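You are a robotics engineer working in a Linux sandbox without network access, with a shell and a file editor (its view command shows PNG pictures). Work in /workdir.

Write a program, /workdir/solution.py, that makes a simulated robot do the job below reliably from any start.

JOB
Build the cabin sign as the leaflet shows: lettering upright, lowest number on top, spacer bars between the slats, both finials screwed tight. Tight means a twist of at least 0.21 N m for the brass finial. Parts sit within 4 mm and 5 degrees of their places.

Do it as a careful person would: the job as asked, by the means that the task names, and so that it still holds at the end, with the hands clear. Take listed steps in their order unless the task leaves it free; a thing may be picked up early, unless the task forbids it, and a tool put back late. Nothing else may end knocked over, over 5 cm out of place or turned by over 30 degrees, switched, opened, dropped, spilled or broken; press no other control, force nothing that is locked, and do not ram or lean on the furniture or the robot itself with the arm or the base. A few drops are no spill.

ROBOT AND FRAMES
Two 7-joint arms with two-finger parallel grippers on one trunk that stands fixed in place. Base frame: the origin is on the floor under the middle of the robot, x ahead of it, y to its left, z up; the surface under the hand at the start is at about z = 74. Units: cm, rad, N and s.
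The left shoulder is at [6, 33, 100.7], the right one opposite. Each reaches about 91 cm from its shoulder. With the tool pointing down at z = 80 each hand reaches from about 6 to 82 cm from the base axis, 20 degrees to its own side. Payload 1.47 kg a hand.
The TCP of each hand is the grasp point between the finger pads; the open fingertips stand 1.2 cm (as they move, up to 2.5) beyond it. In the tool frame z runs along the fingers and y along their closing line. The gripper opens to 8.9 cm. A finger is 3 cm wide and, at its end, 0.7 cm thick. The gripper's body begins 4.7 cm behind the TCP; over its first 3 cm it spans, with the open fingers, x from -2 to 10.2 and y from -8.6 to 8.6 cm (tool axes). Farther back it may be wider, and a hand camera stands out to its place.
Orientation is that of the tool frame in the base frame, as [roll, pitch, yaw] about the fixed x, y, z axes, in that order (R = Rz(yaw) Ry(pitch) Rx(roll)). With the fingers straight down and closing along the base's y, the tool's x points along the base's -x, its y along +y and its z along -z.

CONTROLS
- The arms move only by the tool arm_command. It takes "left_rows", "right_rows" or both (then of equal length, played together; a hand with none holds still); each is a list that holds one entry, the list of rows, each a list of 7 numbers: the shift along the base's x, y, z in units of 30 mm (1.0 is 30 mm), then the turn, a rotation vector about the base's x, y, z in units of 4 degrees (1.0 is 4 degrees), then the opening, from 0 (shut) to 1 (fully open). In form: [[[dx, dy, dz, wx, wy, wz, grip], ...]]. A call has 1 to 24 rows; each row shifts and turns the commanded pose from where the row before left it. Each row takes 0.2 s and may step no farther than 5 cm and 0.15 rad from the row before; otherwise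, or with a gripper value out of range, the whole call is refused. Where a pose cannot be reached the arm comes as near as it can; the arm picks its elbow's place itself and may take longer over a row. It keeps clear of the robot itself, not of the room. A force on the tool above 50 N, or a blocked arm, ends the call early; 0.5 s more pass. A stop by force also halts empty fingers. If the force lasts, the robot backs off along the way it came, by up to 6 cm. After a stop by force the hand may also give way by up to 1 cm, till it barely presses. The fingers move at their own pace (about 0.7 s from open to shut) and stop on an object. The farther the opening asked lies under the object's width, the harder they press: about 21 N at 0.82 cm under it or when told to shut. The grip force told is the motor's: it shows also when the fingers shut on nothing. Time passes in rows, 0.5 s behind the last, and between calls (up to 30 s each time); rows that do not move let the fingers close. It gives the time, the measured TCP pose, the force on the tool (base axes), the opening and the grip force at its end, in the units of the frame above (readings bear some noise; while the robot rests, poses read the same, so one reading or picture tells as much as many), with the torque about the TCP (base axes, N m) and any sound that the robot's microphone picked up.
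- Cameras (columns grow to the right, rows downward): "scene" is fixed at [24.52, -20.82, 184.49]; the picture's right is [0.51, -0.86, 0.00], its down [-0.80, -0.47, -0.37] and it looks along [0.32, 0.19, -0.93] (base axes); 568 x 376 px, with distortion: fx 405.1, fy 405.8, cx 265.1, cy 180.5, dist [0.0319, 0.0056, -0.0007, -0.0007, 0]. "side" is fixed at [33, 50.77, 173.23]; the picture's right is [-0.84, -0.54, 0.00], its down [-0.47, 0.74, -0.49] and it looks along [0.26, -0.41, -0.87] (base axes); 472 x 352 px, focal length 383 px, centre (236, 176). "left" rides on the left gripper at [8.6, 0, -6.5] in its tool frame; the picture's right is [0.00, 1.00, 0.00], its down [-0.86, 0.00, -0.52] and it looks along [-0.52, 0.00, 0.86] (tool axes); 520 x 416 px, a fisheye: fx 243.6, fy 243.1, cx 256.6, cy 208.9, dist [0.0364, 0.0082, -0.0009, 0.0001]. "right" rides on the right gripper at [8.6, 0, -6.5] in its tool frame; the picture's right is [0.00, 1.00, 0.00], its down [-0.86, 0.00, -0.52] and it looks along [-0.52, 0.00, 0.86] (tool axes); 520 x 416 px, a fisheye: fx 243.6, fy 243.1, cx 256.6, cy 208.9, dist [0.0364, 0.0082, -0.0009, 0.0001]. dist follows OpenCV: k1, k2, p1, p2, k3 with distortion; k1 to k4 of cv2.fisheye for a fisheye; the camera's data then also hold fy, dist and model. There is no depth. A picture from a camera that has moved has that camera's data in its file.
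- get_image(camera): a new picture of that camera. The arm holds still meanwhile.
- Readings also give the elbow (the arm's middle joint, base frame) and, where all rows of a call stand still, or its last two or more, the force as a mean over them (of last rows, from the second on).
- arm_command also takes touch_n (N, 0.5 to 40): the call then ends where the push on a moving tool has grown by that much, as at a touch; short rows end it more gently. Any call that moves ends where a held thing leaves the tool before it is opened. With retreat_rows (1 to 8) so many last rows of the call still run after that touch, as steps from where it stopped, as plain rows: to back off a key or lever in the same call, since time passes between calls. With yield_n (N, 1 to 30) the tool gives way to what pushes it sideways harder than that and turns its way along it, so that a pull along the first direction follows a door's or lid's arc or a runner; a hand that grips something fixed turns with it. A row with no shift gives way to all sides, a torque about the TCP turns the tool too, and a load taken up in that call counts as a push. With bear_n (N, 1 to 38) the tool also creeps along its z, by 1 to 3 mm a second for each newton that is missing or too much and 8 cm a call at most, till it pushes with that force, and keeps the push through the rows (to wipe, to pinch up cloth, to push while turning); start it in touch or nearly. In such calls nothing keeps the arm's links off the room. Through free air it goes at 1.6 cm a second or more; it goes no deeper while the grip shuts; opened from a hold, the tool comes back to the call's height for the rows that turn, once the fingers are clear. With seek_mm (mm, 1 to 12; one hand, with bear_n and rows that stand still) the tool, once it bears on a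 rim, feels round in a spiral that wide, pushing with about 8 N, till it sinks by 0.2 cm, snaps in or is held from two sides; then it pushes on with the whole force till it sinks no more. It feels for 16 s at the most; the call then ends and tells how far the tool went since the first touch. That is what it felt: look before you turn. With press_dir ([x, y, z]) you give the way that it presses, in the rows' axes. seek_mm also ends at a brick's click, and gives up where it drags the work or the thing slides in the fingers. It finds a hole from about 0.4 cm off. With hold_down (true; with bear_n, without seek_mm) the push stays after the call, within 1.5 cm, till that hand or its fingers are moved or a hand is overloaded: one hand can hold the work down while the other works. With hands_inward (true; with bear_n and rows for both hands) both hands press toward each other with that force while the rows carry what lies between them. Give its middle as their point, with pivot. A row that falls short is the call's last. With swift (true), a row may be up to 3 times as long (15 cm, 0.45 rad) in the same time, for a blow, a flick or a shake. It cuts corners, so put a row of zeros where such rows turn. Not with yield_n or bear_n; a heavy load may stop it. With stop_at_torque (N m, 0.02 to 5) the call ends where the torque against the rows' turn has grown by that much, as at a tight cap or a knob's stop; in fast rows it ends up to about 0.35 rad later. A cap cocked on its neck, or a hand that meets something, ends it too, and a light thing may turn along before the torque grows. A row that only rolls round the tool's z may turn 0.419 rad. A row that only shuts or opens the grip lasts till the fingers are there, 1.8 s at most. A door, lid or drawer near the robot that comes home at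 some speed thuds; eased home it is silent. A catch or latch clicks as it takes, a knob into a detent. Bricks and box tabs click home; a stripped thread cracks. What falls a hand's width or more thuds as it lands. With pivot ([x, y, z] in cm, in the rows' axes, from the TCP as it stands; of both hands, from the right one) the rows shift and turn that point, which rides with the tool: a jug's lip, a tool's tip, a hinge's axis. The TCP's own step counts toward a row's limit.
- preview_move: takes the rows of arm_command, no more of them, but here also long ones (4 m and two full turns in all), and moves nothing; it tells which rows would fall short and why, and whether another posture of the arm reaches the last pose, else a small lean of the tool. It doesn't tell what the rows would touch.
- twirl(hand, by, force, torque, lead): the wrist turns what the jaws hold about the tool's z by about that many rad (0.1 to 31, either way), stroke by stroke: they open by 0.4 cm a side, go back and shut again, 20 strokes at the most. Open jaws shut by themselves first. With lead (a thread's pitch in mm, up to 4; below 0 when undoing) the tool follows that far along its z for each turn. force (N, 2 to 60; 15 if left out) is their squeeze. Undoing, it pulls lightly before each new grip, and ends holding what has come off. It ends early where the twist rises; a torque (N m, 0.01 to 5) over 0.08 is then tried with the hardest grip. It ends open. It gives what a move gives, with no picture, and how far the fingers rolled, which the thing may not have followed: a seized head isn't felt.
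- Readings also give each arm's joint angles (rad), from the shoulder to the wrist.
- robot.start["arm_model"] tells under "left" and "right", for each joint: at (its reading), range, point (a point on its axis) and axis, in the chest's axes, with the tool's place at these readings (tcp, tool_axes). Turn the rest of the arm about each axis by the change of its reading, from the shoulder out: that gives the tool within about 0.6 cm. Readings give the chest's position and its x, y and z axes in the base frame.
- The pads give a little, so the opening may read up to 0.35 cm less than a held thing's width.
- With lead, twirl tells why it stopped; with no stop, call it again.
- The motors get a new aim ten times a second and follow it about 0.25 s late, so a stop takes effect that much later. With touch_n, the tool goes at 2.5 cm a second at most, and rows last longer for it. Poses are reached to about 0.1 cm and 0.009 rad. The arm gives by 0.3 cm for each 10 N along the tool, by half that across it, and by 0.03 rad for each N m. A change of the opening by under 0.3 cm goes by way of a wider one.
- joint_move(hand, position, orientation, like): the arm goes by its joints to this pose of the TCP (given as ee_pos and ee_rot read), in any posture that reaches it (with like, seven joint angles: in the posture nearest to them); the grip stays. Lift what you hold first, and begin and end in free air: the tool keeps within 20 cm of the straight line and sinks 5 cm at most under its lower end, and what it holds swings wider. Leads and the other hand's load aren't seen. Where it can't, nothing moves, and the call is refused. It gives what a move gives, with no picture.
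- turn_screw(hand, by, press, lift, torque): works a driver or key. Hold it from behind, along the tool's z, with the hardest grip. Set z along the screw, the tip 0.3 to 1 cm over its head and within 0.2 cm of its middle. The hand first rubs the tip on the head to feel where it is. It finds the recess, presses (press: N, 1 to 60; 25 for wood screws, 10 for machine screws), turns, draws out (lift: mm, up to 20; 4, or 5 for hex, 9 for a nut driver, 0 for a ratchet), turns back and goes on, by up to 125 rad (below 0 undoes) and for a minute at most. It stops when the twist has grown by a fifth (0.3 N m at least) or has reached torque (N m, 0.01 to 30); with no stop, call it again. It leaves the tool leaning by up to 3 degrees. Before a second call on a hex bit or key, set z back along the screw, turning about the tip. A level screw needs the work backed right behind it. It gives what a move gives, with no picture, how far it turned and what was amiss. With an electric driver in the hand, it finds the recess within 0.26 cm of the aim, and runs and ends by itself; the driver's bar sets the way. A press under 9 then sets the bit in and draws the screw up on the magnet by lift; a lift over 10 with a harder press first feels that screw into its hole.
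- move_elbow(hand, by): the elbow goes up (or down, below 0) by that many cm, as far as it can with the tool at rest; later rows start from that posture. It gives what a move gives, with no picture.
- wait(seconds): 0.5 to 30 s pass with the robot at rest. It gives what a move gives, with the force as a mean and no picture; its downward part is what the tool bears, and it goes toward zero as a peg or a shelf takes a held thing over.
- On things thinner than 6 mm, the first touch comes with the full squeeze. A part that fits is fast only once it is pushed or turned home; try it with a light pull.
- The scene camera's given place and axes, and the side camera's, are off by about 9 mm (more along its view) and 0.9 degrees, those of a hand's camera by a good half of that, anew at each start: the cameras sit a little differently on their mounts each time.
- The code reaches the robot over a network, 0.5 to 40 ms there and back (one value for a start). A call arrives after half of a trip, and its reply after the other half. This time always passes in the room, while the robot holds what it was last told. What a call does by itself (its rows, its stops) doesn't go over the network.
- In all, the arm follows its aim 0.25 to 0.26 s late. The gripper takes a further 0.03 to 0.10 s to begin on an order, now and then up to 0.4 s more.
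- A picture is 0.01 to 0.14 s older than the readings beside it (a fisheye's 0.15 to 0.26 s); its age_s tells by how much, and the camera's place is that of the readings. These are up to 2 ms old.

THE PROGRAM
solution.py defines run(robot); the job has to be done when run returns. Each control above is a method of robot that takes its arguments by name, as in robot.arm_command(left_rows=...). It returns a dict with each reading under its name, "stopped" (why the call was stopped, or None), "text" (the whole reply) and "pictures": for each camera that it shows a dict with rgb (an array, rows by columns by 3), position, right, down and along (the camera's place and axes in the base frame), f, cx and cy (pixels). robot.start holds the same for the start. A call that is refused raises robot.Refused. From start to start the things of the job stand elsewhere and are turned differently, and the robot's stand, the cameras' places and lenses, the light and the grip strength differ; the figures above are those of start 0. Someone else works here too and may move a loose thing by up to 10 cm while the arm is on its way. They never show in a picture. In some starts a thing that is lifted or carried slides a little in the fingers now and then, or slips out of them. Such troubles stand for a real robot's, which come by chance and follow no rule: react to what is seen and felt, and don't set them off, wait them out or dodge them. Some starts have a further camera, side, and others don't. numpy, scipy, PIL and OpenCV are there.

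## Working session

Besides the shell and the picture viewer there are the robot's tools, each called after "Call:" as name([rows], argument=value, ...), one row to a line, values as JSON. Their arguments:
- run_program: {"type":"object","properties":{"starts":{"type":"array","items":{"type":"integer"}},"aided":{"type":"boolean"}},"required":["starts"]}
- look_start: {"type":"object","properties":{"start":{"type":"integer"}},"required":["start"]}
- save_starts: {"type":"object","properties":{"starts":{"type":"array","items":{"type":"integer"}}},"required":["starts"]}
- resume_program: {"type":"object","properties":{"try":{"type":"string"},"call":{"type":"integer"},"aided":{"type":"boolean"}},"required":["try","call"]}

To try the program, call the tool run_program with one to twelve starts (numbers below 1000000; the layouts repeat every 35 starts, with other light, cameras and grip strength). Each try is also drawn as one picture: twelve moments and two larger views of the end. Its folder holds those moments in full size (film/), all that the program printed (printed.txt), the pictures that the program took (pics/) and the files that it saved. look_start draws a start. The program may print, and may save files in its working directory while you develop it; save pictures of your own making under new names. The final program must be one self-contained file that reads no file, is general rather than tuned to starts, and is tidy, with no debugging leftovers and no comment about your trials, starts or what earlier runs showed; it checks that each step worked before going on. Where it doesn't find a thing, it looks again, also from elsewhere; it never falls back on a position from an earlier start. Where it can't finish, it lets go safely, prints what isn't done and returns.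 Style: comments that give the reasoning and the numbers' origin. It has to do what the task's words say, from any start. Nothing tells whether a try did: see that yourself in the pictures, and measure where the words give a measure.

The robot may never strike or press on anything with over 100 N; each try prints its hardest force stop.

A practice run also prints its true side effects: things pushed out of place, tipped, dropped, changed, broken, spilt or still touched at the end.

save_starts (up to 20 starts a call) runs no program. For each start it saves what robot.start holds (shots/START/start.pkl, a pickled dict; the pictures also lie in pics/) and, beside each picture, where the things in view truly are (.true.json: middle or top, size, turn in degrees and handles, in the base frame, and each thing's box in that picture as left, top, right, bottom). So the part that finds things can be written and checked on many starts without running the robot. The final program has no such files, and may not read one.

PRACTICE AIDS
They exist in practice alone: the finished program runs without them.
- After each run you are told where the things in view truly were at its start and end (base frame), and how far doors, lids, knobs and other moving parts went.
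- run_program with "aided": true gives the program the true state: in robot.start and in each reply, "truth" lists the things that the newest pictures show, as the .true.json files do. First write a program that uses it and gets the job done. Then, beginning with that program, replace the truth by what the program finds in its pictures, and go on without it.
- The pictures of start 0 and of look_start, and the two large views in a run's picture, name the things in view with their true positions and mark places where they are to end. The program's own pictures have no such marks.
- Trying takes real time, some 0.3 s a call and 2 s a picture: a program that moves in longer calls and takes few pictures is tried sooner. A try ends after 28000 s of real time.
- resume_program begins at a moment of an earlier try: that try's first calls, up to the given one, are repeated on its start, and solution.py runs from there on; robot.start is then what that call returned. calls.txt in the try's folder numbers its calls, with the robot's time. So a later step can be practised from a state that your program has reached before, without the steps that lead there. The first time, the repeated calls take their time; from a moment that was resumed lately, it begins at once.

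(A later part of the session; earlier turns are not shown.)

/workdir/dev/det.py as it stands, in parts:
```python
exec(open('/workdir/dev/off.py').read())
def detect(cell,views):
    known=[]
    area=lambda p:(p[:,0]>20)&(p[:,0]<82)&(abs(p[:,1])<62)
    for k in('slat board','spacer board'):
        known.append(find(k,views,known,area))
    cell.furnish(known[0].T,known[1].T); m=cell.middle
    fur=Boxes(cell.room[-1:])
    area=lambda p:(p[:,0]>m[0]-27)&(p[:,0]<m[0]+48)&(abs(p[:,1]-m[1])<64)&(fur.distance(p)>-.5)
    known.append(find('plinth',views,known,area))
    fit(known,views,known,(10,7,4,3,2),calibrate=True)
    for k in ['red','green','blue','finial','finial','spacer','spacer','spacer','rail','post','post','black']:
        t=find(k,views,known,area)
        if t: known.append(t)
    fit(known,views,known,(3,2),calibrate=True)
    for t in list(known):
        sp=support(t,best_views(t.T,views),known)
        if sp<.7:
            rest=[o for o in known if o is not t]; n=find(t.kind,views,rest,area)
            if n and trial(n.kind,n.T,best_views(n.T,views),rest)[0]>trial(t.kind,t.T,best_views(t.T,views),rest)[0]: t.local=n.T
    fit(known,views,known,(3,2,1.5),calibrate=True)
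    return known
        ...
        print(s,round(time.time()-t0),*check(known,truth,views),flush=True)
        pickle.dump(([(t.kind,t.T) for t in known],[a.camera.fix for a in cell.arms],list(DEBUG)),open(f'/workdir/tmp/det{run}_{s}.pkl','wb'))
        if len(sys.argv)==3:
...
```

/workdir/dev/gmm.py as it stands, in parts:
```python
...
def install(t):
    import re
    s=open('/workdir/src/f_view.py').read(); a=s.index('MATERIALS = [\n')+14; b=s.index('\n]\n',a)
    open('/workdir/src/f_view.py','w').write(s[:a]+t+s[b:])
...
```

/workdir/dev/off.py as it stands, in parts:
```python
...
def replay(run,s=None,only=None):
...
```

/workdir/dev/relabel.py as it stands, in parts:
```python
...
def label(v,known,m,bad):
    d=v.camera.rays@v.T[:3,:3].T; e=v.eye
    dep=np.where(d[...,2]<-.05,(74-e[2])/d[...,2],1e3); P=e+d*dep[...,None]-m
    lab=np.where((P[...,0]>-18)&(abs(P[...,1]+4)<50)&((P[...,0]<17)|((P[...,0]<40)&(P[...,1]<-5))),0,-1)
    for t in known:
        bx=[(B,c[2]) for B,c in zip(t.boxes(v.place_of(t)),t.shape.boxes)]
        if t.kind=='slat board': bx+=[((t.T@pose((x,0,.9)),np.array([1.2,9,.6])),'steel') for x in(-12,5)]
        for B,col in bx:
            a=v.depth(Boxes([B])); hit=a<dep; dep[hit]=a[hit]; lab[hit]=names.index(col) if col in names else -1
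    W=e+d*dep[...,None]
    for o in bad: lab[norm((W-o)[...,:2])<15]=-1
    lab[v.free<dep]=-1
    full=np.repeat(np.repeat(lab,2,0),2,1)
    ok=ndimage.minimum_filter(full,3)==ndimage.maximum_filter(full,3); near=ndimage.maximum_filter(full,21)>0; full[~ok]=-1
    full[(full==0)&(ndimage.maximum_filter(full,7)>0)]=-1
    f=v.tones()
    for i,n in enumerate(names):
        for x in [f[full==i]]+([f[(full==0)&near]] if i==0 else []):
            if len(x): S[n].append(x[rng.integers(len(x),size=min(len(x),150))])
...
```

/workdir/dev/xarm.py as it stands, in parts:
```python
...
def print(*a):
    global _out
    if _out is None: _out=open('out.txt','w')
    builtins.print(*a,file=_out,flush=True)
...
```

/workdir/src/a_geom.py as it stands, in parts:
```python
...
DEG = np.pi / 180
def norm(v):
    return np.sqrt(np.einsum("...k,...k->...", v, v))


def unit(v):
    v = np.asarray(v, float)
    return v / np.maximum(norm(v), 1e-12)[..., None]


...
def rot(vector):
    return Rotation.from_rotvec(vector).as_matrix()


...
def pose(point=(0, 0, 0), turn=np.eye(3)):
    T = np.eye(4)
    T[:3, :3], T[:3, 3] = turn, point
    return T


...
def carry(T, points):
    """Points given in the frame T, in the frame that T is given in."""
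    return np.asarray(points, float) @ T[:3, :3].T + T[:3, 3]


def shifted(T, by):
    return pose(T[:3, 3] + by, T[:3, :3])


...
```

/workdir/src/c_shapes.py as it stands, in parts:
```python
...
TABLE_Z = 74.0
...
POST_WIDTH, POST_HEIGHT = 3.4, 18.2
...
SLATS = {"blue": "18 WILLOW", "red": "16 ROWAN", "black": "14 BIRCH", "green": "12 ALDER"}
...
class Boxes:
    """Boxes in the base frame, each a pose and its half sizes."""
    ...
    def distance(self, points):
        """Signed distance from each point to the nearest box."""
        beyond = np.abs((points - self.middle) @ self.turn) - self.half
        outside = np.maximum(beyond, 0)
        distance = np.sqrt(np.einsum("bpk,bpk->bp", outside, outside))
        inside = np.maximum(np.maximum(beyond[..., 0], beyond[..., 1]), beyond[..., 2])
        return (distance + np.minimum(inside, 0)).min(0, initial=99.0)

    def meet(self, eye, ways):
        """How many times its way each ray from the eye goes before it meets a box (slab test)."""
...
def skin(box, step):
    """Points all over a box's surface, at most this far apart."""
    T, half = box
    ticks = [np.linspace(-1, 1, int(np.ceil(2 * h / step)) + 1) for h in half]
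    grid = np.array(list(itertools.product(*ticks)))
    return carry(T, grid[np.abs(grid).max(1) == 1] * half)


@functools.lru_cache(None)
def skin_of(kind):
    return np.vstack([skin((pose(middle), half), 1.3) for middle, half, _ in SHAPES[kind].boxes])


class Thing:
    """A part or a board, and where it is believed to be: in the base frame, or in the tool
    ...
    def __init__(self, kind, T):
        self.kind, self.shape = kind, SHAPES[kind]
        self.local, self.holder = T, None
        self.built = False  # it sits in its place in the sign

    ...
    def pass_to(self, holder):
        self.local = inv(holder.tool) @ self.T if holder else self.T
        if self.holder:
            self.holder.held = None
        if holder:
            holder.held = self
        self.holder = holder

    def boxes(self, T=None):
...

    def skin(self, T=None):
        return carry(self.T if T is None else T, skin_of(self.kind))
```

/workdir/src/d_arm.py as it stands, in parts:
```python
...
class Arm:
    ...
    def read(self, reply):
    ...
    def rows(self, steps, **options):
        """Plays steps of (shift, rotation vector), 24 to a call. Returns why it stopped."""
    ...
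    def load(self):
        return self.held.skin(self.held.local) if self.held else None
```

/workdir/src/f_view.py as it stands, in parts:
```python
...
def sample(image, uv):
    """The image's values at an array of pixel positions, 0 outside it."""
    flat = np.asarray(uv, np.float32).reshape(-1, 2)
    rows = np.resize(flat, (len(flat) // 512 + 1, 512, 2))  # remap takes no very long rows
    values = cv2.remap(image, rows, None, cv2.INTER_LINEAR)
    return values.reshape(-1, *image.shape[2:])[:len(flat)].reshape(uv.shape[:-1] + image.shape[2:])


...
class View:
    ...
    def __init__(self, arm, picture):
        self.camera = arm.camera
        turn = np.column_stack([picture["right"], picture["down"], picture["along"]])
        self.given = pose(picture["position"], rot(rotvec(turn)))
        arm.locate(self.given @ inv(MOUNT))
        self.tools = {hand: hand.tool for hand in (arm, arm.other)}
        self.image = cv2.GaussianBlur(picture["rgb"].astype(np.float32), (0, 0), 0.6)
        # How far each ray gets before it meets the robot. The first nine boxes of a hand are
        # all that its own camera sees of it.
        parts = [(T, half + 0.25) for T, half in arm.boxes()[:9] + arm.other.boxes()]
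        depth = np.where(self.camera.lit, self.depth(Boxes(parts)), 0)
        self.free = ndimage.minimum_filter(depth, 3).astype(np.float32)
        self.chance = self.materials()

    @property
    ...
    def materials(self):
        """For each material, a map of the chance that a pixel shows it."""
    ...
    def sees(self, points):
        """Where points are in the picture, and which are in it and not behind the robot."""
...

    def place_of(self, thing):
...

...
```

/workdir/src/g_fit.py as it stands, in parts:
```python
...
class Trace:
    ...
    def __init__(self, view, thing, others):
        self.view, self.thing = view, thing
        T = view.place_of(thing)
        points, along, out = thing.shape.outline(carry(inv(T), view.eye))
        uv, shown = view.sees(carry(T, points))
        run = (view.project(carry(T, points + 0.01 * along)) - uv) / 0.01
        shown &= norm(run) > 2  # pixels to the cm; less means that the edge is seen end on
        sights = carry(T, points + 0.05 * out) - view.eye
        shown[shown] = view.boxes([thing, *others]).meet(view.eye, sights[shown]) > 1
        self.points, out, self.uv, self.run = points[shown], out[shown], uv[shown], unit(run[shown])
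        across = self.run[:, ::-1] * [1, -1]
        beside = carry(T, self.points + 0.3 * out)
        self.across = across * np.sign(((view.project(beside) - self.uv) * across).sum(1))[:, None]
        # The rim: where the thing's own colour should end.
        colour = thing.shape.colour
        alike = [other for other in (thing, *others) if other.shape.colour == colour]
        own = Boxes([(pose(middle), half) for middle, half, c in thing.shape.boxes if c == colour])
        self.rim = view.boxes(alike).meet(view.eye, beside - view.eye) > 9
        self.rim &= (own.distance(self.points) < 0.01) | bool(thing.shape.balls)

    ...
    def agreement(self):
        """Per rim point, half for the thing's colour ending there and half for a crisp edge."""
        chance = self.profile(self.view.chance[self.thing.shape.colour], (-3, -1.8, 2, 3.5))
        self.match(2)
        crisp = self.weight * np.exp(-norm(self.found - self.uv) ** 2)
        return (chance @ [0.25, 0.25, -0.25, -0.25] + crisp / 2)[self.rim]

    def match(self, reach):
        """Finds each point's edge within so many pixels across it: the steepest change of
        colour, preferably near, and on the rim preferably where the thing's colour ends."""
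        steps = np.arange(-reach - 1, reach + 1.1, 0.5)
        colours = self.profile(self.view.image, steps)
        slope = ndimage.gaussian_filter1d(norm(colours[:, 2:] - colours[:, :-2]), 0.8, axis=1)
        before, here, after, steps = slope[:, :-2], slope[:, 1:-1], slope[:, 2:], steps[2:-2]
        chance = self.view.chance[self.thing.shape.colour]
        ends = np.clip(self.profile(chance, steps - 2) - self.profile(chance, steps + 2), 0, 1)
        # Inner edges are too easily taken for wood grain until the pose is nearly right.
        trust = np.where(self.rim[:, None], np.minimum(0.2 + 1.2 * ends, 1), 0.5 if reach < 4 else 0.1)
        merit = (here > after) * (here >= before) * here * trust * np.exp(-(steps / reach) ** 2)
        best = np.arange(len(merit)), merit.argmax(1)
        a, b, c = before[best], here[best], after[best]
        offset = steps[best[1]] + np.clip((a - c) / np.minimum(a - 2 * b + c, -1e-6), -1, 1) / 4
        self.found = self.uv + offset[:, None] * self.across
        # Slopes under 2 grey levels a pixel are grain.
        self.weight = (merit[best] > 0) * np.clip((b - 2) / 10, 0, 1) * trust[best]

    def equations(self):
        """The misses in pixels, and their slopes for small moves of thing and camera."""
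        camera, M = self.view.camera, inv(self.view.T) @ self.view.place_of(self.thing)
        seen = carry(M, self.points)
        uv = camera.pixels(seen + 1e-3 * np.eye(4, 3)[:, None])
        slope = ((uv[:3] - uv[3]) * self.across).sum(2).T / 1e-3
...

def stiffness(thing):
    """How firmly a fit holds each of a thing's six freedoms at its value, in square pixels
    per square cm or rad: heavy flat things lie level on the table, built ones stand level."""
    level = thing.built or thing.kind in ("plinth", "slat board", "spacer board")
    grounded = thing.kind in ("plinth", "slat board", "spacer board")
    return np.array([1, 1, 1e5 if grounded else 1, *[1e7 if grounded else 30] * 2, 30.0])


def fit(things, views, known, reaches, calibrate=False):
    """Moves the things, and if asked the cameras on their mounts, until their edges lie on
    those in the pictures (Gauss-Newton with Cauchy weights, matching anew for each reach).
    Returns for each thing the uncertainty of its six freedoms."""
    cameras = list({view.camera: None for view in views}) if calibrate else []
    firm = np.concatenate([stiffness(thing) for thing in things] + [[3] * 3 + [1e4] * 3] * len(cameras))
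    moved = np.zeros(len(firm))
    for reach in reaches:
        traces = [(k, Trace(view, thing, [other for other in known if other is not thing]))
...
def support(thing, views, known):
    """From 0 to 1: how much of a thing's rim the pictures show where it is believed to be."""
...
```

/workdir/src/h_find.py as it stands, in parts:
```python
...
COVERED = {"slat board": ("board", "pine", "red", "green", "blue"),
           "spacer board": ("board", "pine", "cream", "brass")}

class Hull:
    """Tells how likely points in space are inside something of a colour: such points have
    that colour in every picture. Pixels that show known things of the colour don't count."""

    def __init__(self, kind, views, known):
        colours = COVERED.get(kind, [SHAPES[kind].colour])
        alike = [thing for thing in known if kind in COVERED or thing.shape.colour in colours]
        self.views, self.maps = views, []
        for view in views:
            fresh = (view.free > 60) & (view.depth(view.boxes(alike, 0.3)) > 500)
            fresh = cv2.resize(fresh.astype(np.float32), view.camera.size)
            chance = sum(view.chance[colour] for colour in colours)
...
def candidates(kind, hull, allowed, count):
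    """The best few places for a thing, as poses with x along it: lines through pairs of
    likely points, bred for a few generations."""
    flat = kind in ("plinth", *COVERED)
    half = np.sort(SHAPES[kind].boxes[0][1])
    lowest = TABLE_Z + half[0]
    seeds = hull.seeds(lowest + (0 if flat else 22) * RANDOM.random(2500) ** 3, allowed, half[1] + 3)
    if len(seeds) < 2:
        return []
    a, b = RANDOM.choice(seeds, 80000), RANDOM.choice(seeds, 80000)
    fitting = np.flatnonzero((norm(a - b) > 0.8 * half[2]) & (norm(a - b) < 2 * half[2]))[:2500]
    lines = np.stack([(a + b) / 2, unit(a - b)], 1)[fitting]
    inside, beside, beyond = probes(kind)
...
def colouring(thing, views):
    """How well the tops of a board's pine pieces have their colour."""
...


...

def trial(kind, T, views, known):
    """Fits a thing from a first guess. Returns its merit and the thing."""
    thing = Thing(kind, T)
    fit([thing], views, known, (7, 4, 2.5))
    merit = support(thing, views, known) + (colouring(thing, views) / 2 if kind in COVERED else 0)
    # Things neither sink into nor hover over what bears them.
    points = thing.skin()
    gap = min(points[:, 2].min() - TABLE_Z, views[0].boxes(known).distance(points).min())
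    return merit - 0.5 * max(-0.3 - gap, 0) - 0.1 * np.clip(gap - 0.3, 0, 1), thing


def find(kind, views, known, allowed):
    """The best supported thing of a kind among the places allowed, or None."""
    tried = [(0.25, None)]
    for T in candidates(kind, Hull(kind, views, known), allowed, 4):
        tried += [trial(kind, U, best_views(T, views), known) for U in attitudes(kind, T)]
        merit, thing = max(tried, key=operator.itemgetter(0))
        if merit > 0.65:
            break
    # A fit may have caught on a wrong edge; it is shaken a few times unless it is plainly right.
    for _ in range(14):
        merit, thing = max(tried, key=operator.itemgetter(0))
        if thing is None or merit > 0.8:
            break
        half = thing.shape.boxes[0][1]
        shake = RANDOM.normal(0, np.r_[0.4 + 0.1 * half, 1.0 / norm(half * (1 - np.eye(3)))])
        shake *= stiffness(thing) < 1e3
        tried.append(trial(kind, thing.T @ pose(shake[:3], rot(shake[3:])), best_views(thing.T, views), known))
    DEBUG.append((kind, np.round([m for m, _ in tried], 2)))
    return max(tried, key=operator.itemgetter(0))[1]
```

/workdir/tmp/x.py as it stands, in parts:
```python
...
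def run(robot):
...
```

View /workdir/tmp/a.png

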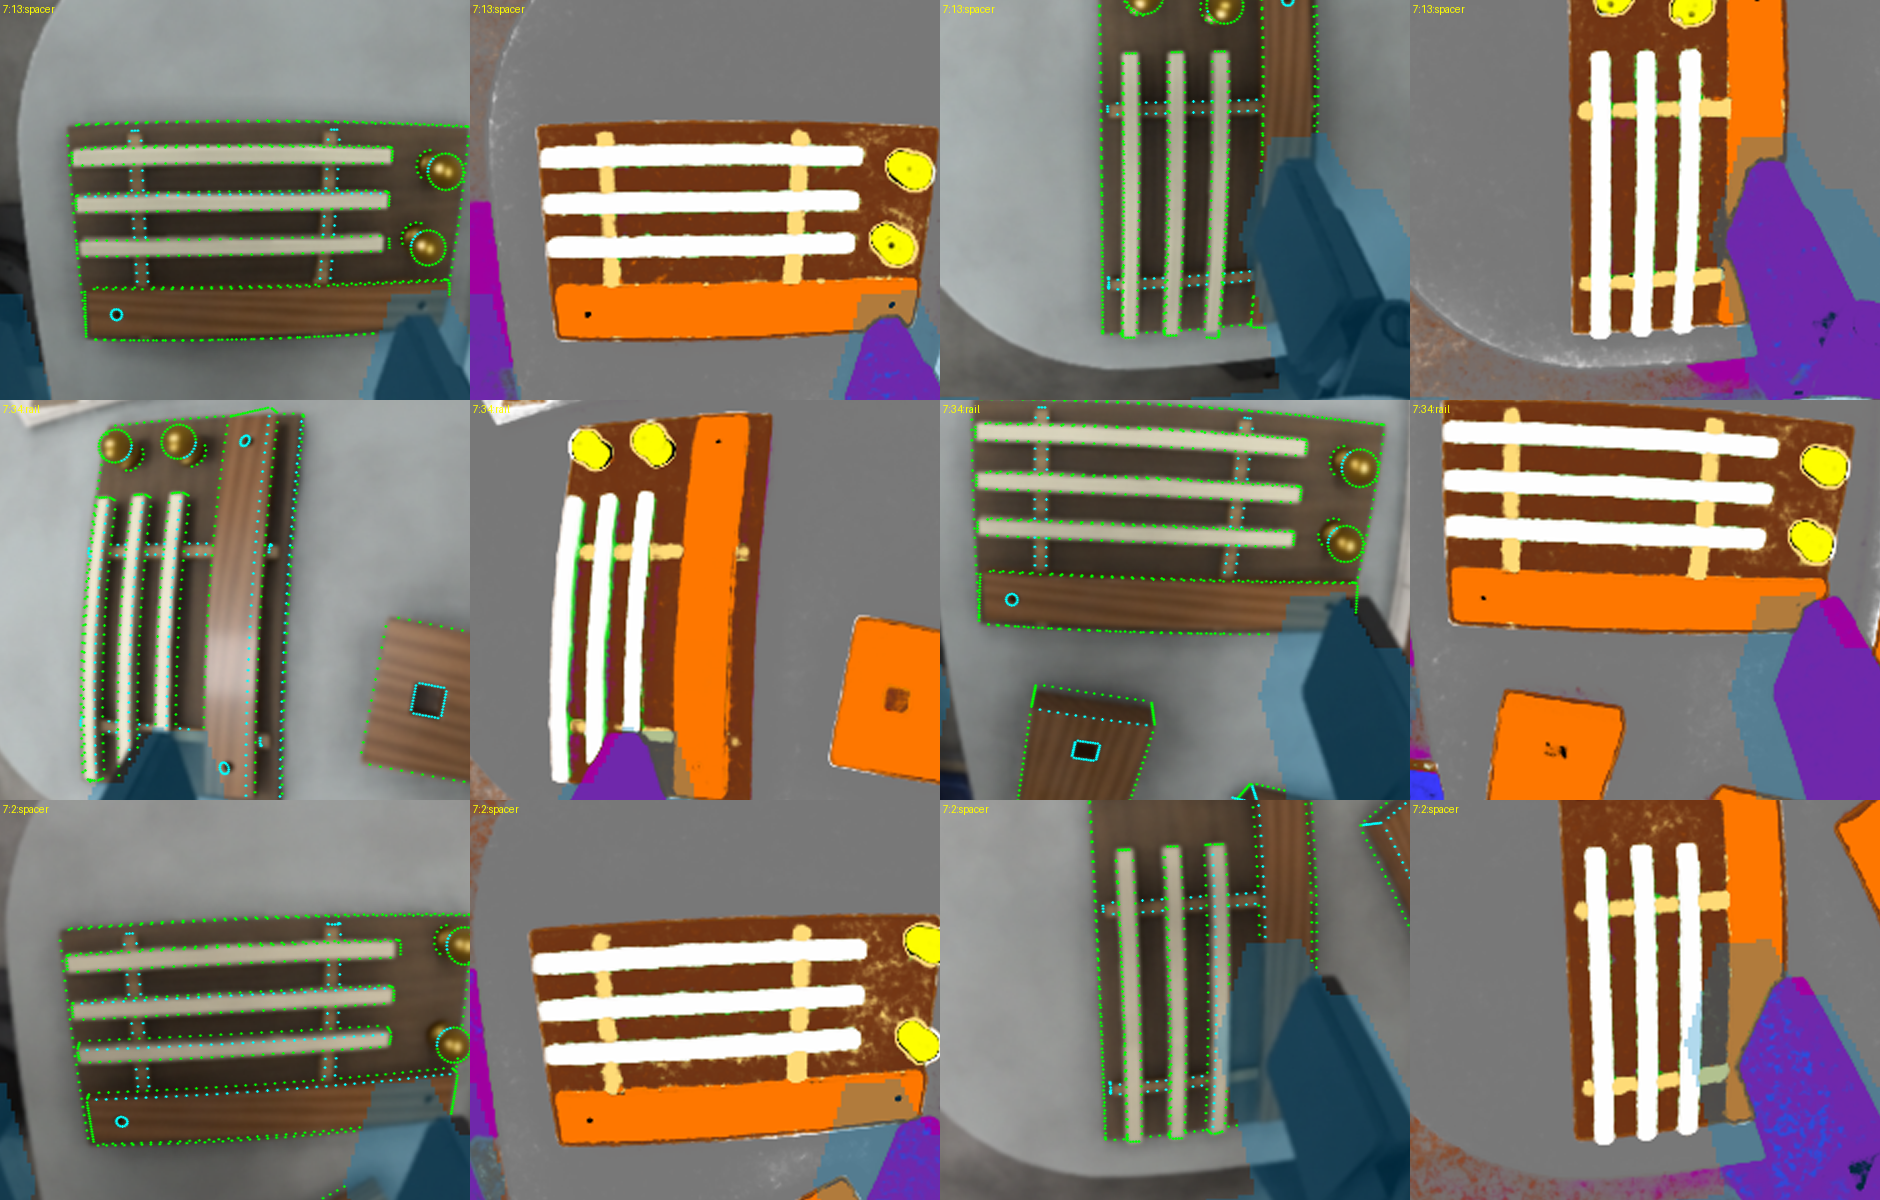

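```bash
cd /workdir && python3 - <<'E'
s=open('src/g_fit.py').read()
s=s.replace("        # The rim: where","        self.under = out @ T[2, :3] < -0.4\n        # The rim: where")
s=s.replace('''        self.weight = (merit[best] > 0) * np.clip((b - 2) / 10, 0, 1) * trust[best]
''','''        self.weight = (merit[best] > 0) * np.clip((b - 2) / 10, 0, 1) * trust[best]
        # A lower edge is often lost in shade, and must not take the upper one's place then.
        off = self.found[:, None] - self.uv
        taken = ((np.abs((off * self.run).sum(2)) < 8) & (np.abs(self.run @ self.run.T) > 0.95)
                 & (np.abs((off * self.across).sum(2)) < np.abs(offset)[:, None] + 0.7) & ~self.under)
        self.weight *= np.where(self.under, 0.5 * ~taken.any(1), 1)
''')
s=s.replace('''        trust = np.where(self.rim[:, None], np.minimum(0.2 + 1.2 * ends, 1), 0.5 if reach < 4 else 0.1)''','''        trust = np.minimum(np.where(self.rim, 0.2, 0.5 if reach < 4 else 0.1)[:, None] + 1.2 * ends, 1)''')
s=s.replace('''        return (chance @ [0.25, 0.25, -0.25, -0.25] + crisp / 2)[self.rim]''','''        ends = chance @ [0.5, 0.5, -0.5, -0.5]
        return np.where(self.under, ends, (ends + crisp) / 2)[self.rim]''')
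a=s.index("def stiffness"); b=s.index("def fit(")
s=s[:a]+'''def stiffness(thing):
    """How firmly a fit holds each of a thing's six freedoms at its value, in square pixels
    per square cm or rad. What rests level can only slide and turn on its support."""
    upright = np.abs(thing.T[2, :3]) > 0.7
    return np.r_[1 + 1e5 * upright * thing.level, 30 + 1e7 * ~upright * thing.level]


'''+s[b:]
open('src/g_fit.py','w').write(s)

s=open('src/c_shapes.py').read()
s=s.replace("        self.built = False","        self.level = False  # it rests level on the table or on another level thing\n        self.built = False")
s=s.replace("        self.holder = holder\n","        self.holder, self.level = holder, False\n")
s=s.replace("def skin_of(kind):","def skin_of(kind, step):").replace("half), 1.3) for","half), step) for")
s=s.replace("def skin(self, T=None):","def skin(self, T=None, step=1.3):").replace("skin_of(self.kind))","skin_of(self.kind, step))")
open('src/c_shapes.py','w').write(s)

s=open('src/h_find.py').read()
a=s.index("def trial("); b=s.index("def find(")
s=s[:a]+'''def footing(thing, known):
    """The gap between a thing and what is nearest to it; below 0 it has sunk in."""
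    points = thing.skin(step=0.6)
    boxes = Boxes([box for other in known for box in other.boxes()])
    return min(points[:, 2].min() - TABLE_Z, boxes.distance(points).min())


def laid_level(thing, known):
    """A copy of a thing that rests level on the nearest surface that can bear it, or None."""
    R = thing.T[:3, :3]
    k = np.abs(R[2]).argmax()
    tilt = np.cross(R[:, k] * np.sign(R[2, k]), Z)
    if norm(tilt) > 0.45 or (thing.kind == "finial" and R[2, 2] < 0.7):
        return None
    copy = Thing(thing.kind, pose(thing.T[:3, 3], rot(unit(tilt) * np.arcsin(norm(tilt))) @ R))
    copy.level, start, bottom = True, copy.T, copy.skin()[:, 2].min()
    tops = {round(T[2, 3] + np.abs(T[2, :3]) @ half, 2) for other in known
            for T, half in other.boxes() if other.level and thing.kind not in HEAVY}
    for top in sorted({TABLE_Z, *tops}, key=lambda z: abs(z - bottom)):
        copy.local = shifted(start, (top - bottom) * Z)
        if thing.kind in HEAVY or (abs(top - bottom) < 1.5 and abs(footing(copy, known)) < 0.2):
            return copy
    return None


def trial(kind, T, views, known):
    """Fits a thing from a first guess, freely and resting level. Returns the better outcome:
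    its merit and the thing."""
    thing, outcomes = Thing(kind, T), []
    if kind not in HEAVY:
        fit([thing], views, known, (7, 4, 2.5))
        gap = footing(thing, known)
        # Things neither sink nor hover, and seldom lean.
        doubt = 0.08 + 0.5 * max(-0.3 - gap, 0) + 0.1 * np.clip(gap - 0.3, 0, 1)
        outcomes.append((support(thing, views, known) - doubt, thing))
    thing = laid_level(thing, known)
    if thing:
        fit([thing], views, known, (7, 4, 2.5) if kind in HEAVY else (4, 2.5))
        pine = colouring(thing, views) / 2 if kind in COVERED else 0
        outcomes.append((support(thing, views, known) + pine, thing))
    return max(outcomes, key=operator.itemgetter(0))


'''+s[b:]
s=s.replace('    flat = kind in ("plinth", *COVERED)\n','    flat = kind in HEAVY\n').replace('\n\n\nclass Hull','\nHEAVY = ("plinth", *COVERED)  # these always lie flat on the table\n\n\nclass Hull')
s=s.replace("merit > 0.8","merit > 0.72").replace("merit > 0.65","merit > 0.6")
s+='''

def face_samples(view, thing, points, normal, known, image):
    """An image's values at points on one face of a thing, and for each a weight: 0 where it is
    hidden, and the more the more squarely and closely the face is seen."""
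    T = view.place_of(thing)
    spots = carry(T, points + 0.05 * normal).reshape(-1, 3)
    uv, shown = view.sees(spots)
    shown &= view.boxes({thing, *known}).meet(view.eye, spots - view.eye) > 1
    facing = np.maximum(unit(view.eye - spots) @ T[:3, :3] @ normal - 0.3, 0)
    weight = shown * facing * 40 / np.maximum(norm(view.eye - spots), 20)
    return sample(image, uv).reshape(points.shape[:-1]), weight.reshape(points.shape[:-1])


def groove_signs(post, views, known):
    """For the post's four faces: how much darker the middle strip is than the two beside it
    (as a logarithm), and how well the face has been seen."""
    darker, seen = np.zeros(4), np.zeros(4)
    strips = np.array([-1.3, -1.0, -0.45, -0.15, 0.15, 0.45, 1.0, 1.3])
    points = np.array([[(POST_WIDTH / 2, y, z) for y in strips] for z in np.linspace(-8, 8, 17)])
    for view, k in itertools.product(views, range(4)):
        turn = rot(k * 90 * DEG * Z)
        light, weight = face_samples(view, post, points @ turn.T, turn[:, 0], known, view.brightness)
        weight = weight.min(1) / len(points)
        darker[k] += weight @ (np.minimum(light[:, :2].mean(1), light[:, 6:].mean(1)) - light[:, 2:6].mean(1))
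        seen[k] += weight.sum()
    return darker / (seen + 0.01), seen


@functools.lru_cache(None)
def lettering(text):
    """A rough likeness of a slat's text, 64 by 8, with mean 0 and length 1."""
    sheet = np.zeros((90, 700), np.uint8)
    cv2.putText(sheet, text, (10, 75), cv2.FONT_HERSHEY_COMPLEX, 2.6, 255, 6)
    x, y, w, h = cv2.boundingRect(sheet)
    ink = cv2.resize(sheet[y:y + h, x:x + w].astype(float), (64, 8), interpolation=cv2.INTER_AREA)
    return (ink - ink.mean()) / np.linalg.norm(ink - ink.mean())
'''
open('src/h_find.py','w').write(s)
s=open('src/f_view.py').read()
s=s.replace("        self.chance = self.materials()\n","        self.brightness = np.log(self.image.mean(2) + 12)\n        self.chance = self.materials()\n")
open('src/f_view.py','w').write(s)
s=open('dev/det.py').read()
s=s.replace("t.local=n.T","t.local=n.T; t.level=n.level").replace("if sp<.7","if sp<.6")
s=s.replace("        pickle.dump(","""        for t in known:
            if t.kind=='post': print('    ',t.T[2,:3],*groove_signs(t,views,known),t.level)
        pickle.dump(""")
open('dev/det.py','w').write(s)
E
export OMP_NUM_THREADS=1 OPENBLAS_NUM_THREADS=1; (python3 dev/det.py 7 0 1 2 7 9 13 >tmp/o1 & python3 dev/det.py 7 16 19 25 26 30 34 > tmp/o2; wait; cat tmp/o1 tmp/o2)
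cat > tmp/d.py <<'E'
exec(open('/workdir/dev/off.py').read())
print(cv2.__version__)
acc={k:[0,0] for k in SLATS}; rows=[]
xs,zs=np.linspace(-12.15,12.15,244),np.linspace(1.8,-1.8,37)
for s in (0,1,9,19,25,30,34):
    cell,views,truth=replay(7,s); th,fx,dbg=pickle.load(open(f'/workdir/tmp/det7_{s}.pkl','rb'))
    for a,f in zip(cell.arms,fx): a.camera.fix=f
    known=[Thing(*t) for t in th]; row=[]
    for t in known:
        if t.kind not in SLATS: continue
        if t.T[2,2]<0: t.local=t.T@pose(turn=rot(np.pi*X))
        P=np.array([[(x,-.6,z) for x in xs] for z in zs]); a=0;b=0
        for v in views:
            for sg in(1,-1):
                l,w=face_samples(v,t,P*[sg,sg,1],-sg*Y,known,v.brightness)
                if w.sum()>0: a=a+w**2*(l-np.percentile(l[w>0],25)); b=b+w**2
        row.append(a/(b+1e-3))
    rows.append(np.hstack(row))
rows.append(np.hstack([np.pad(cv2.resize(lettering(SLATS[k]),(180,21))*8+.3,((8,8),(32,32))) for k in('red','green','blue','black')]))
Image.fromarray(cv2.resize((np.vstack(rows)*220+30).clip(0,255).astype(np.uint8),None,fx=2,fy=2)).save('/workdir/tmp/a.png')
E
python3 tmp/d.py
```

```text
0 17
     [0. 1. 0.] [ 0.   -0.02 -0.03  0.  ] [0.   2.01 0.43 0.  ] True
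     [0. 0. 1.] [-0.04  0.    0.44 -0.  ] [0.3  0.   0.57 0.54] True
1 13
     [0. 1. 0.] [ 0.15  0.   -0.06  0.  ] [0.22 3.24 0.89 0.  ] True
     [-0.  1. -0.] [ 0.   -0.02 -0.11  0.  ] [0.   2.41 0.24 0.  ] True
2 EXC AttributeError("'NoneType' object has no attribute 'T'") ('plinth', array([0.25, 0.21, 0.15, 0.17, 0.09]))
7 14
     [0. 1. 0.] [ 0.   -0.   -0.04  0.  ] [0.   2.87 0.65 0.  ] True
     [-0.28  0.96  0.  ] [ 0.   -0.02 -0.06  0.  ] [0.   1.51 0.67 0.  ] False
9 18
     [-1. -0. -0.] [ 0.    0.19  0.   -0.22] [0.   0.79 2.85 0.07] True
     [-1. -0. -0.] [ 0.   -0.05  0.47 -0.22] [0.   0.8  2.7  0.11] True
13 16 post:0.49/0.70
     [-1.  0. -0.] [ 0.   -0.11 -0.06  0.  ] [0.   0.37 2.37 0.  ] True
     [-0.95 -0.31 -0.  ] [ 0.    0.16 -0.   -0.09] [0.   0.21 2.87 0.4 ] False
16 17
     [ 0.  1. -0.] [ 0.   -0.04 -0.03  0.  ] [0.   1.14 0.39 0.  ] True
     [-1.  0.  0.] [ 0.    0.    0.5  -0.05] [0.   0.   1.73 0.56] True
19 13 black:0.30/0.63
     [ 0.  1. -0.] [ 0.33 -0.02 -0.08  0.  ] [0.54 3.06 0.22 0.  ] True
     [-0.  1.  0.] [ 0.    0.   -0.06  0.  ] [0.   1.89 0.45 0.  ] True
25 27
     [-0.  1. -0.] [ 0. -0.  0.  0.] [0.   1.28 0.   0.  ] True
     [-0. -0.  1.] [ 0.5   0.    0.   -0.07] [0.68 0.   0.   0.16] True
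26 15
     [-0.  1.  0.] [ 0.24 -0.02 -0.01  0.  ] [0.34 2.74 0.14 0.  ] True
     [-0.  1.  0.] [ 0.2   0.01 -0.2   0.  ] [0.75 2.79 0.32 0.  ] True
30 20
     [0.28 0.96 0.  ] [ 0.14 -0.03  0.    0.  ] [0.58 1.38 0.   0.  ] False
     [ 0. -0.  1.] [ 0.   -0.   -0.05  0.  ] [0.   0.38 0.39 0.  ] True
34 21 black:0.43/0.70
     [0. 1. 0.] [ 0.29 -0.03  0.02  0.  ] [0.51 3.35 0.24 0.  ] True
     [-0. -0.  1.] [ 0.64  0.01  0.   -0.03] [0.82 0.61 0.   0.18] True
4.12.0
```

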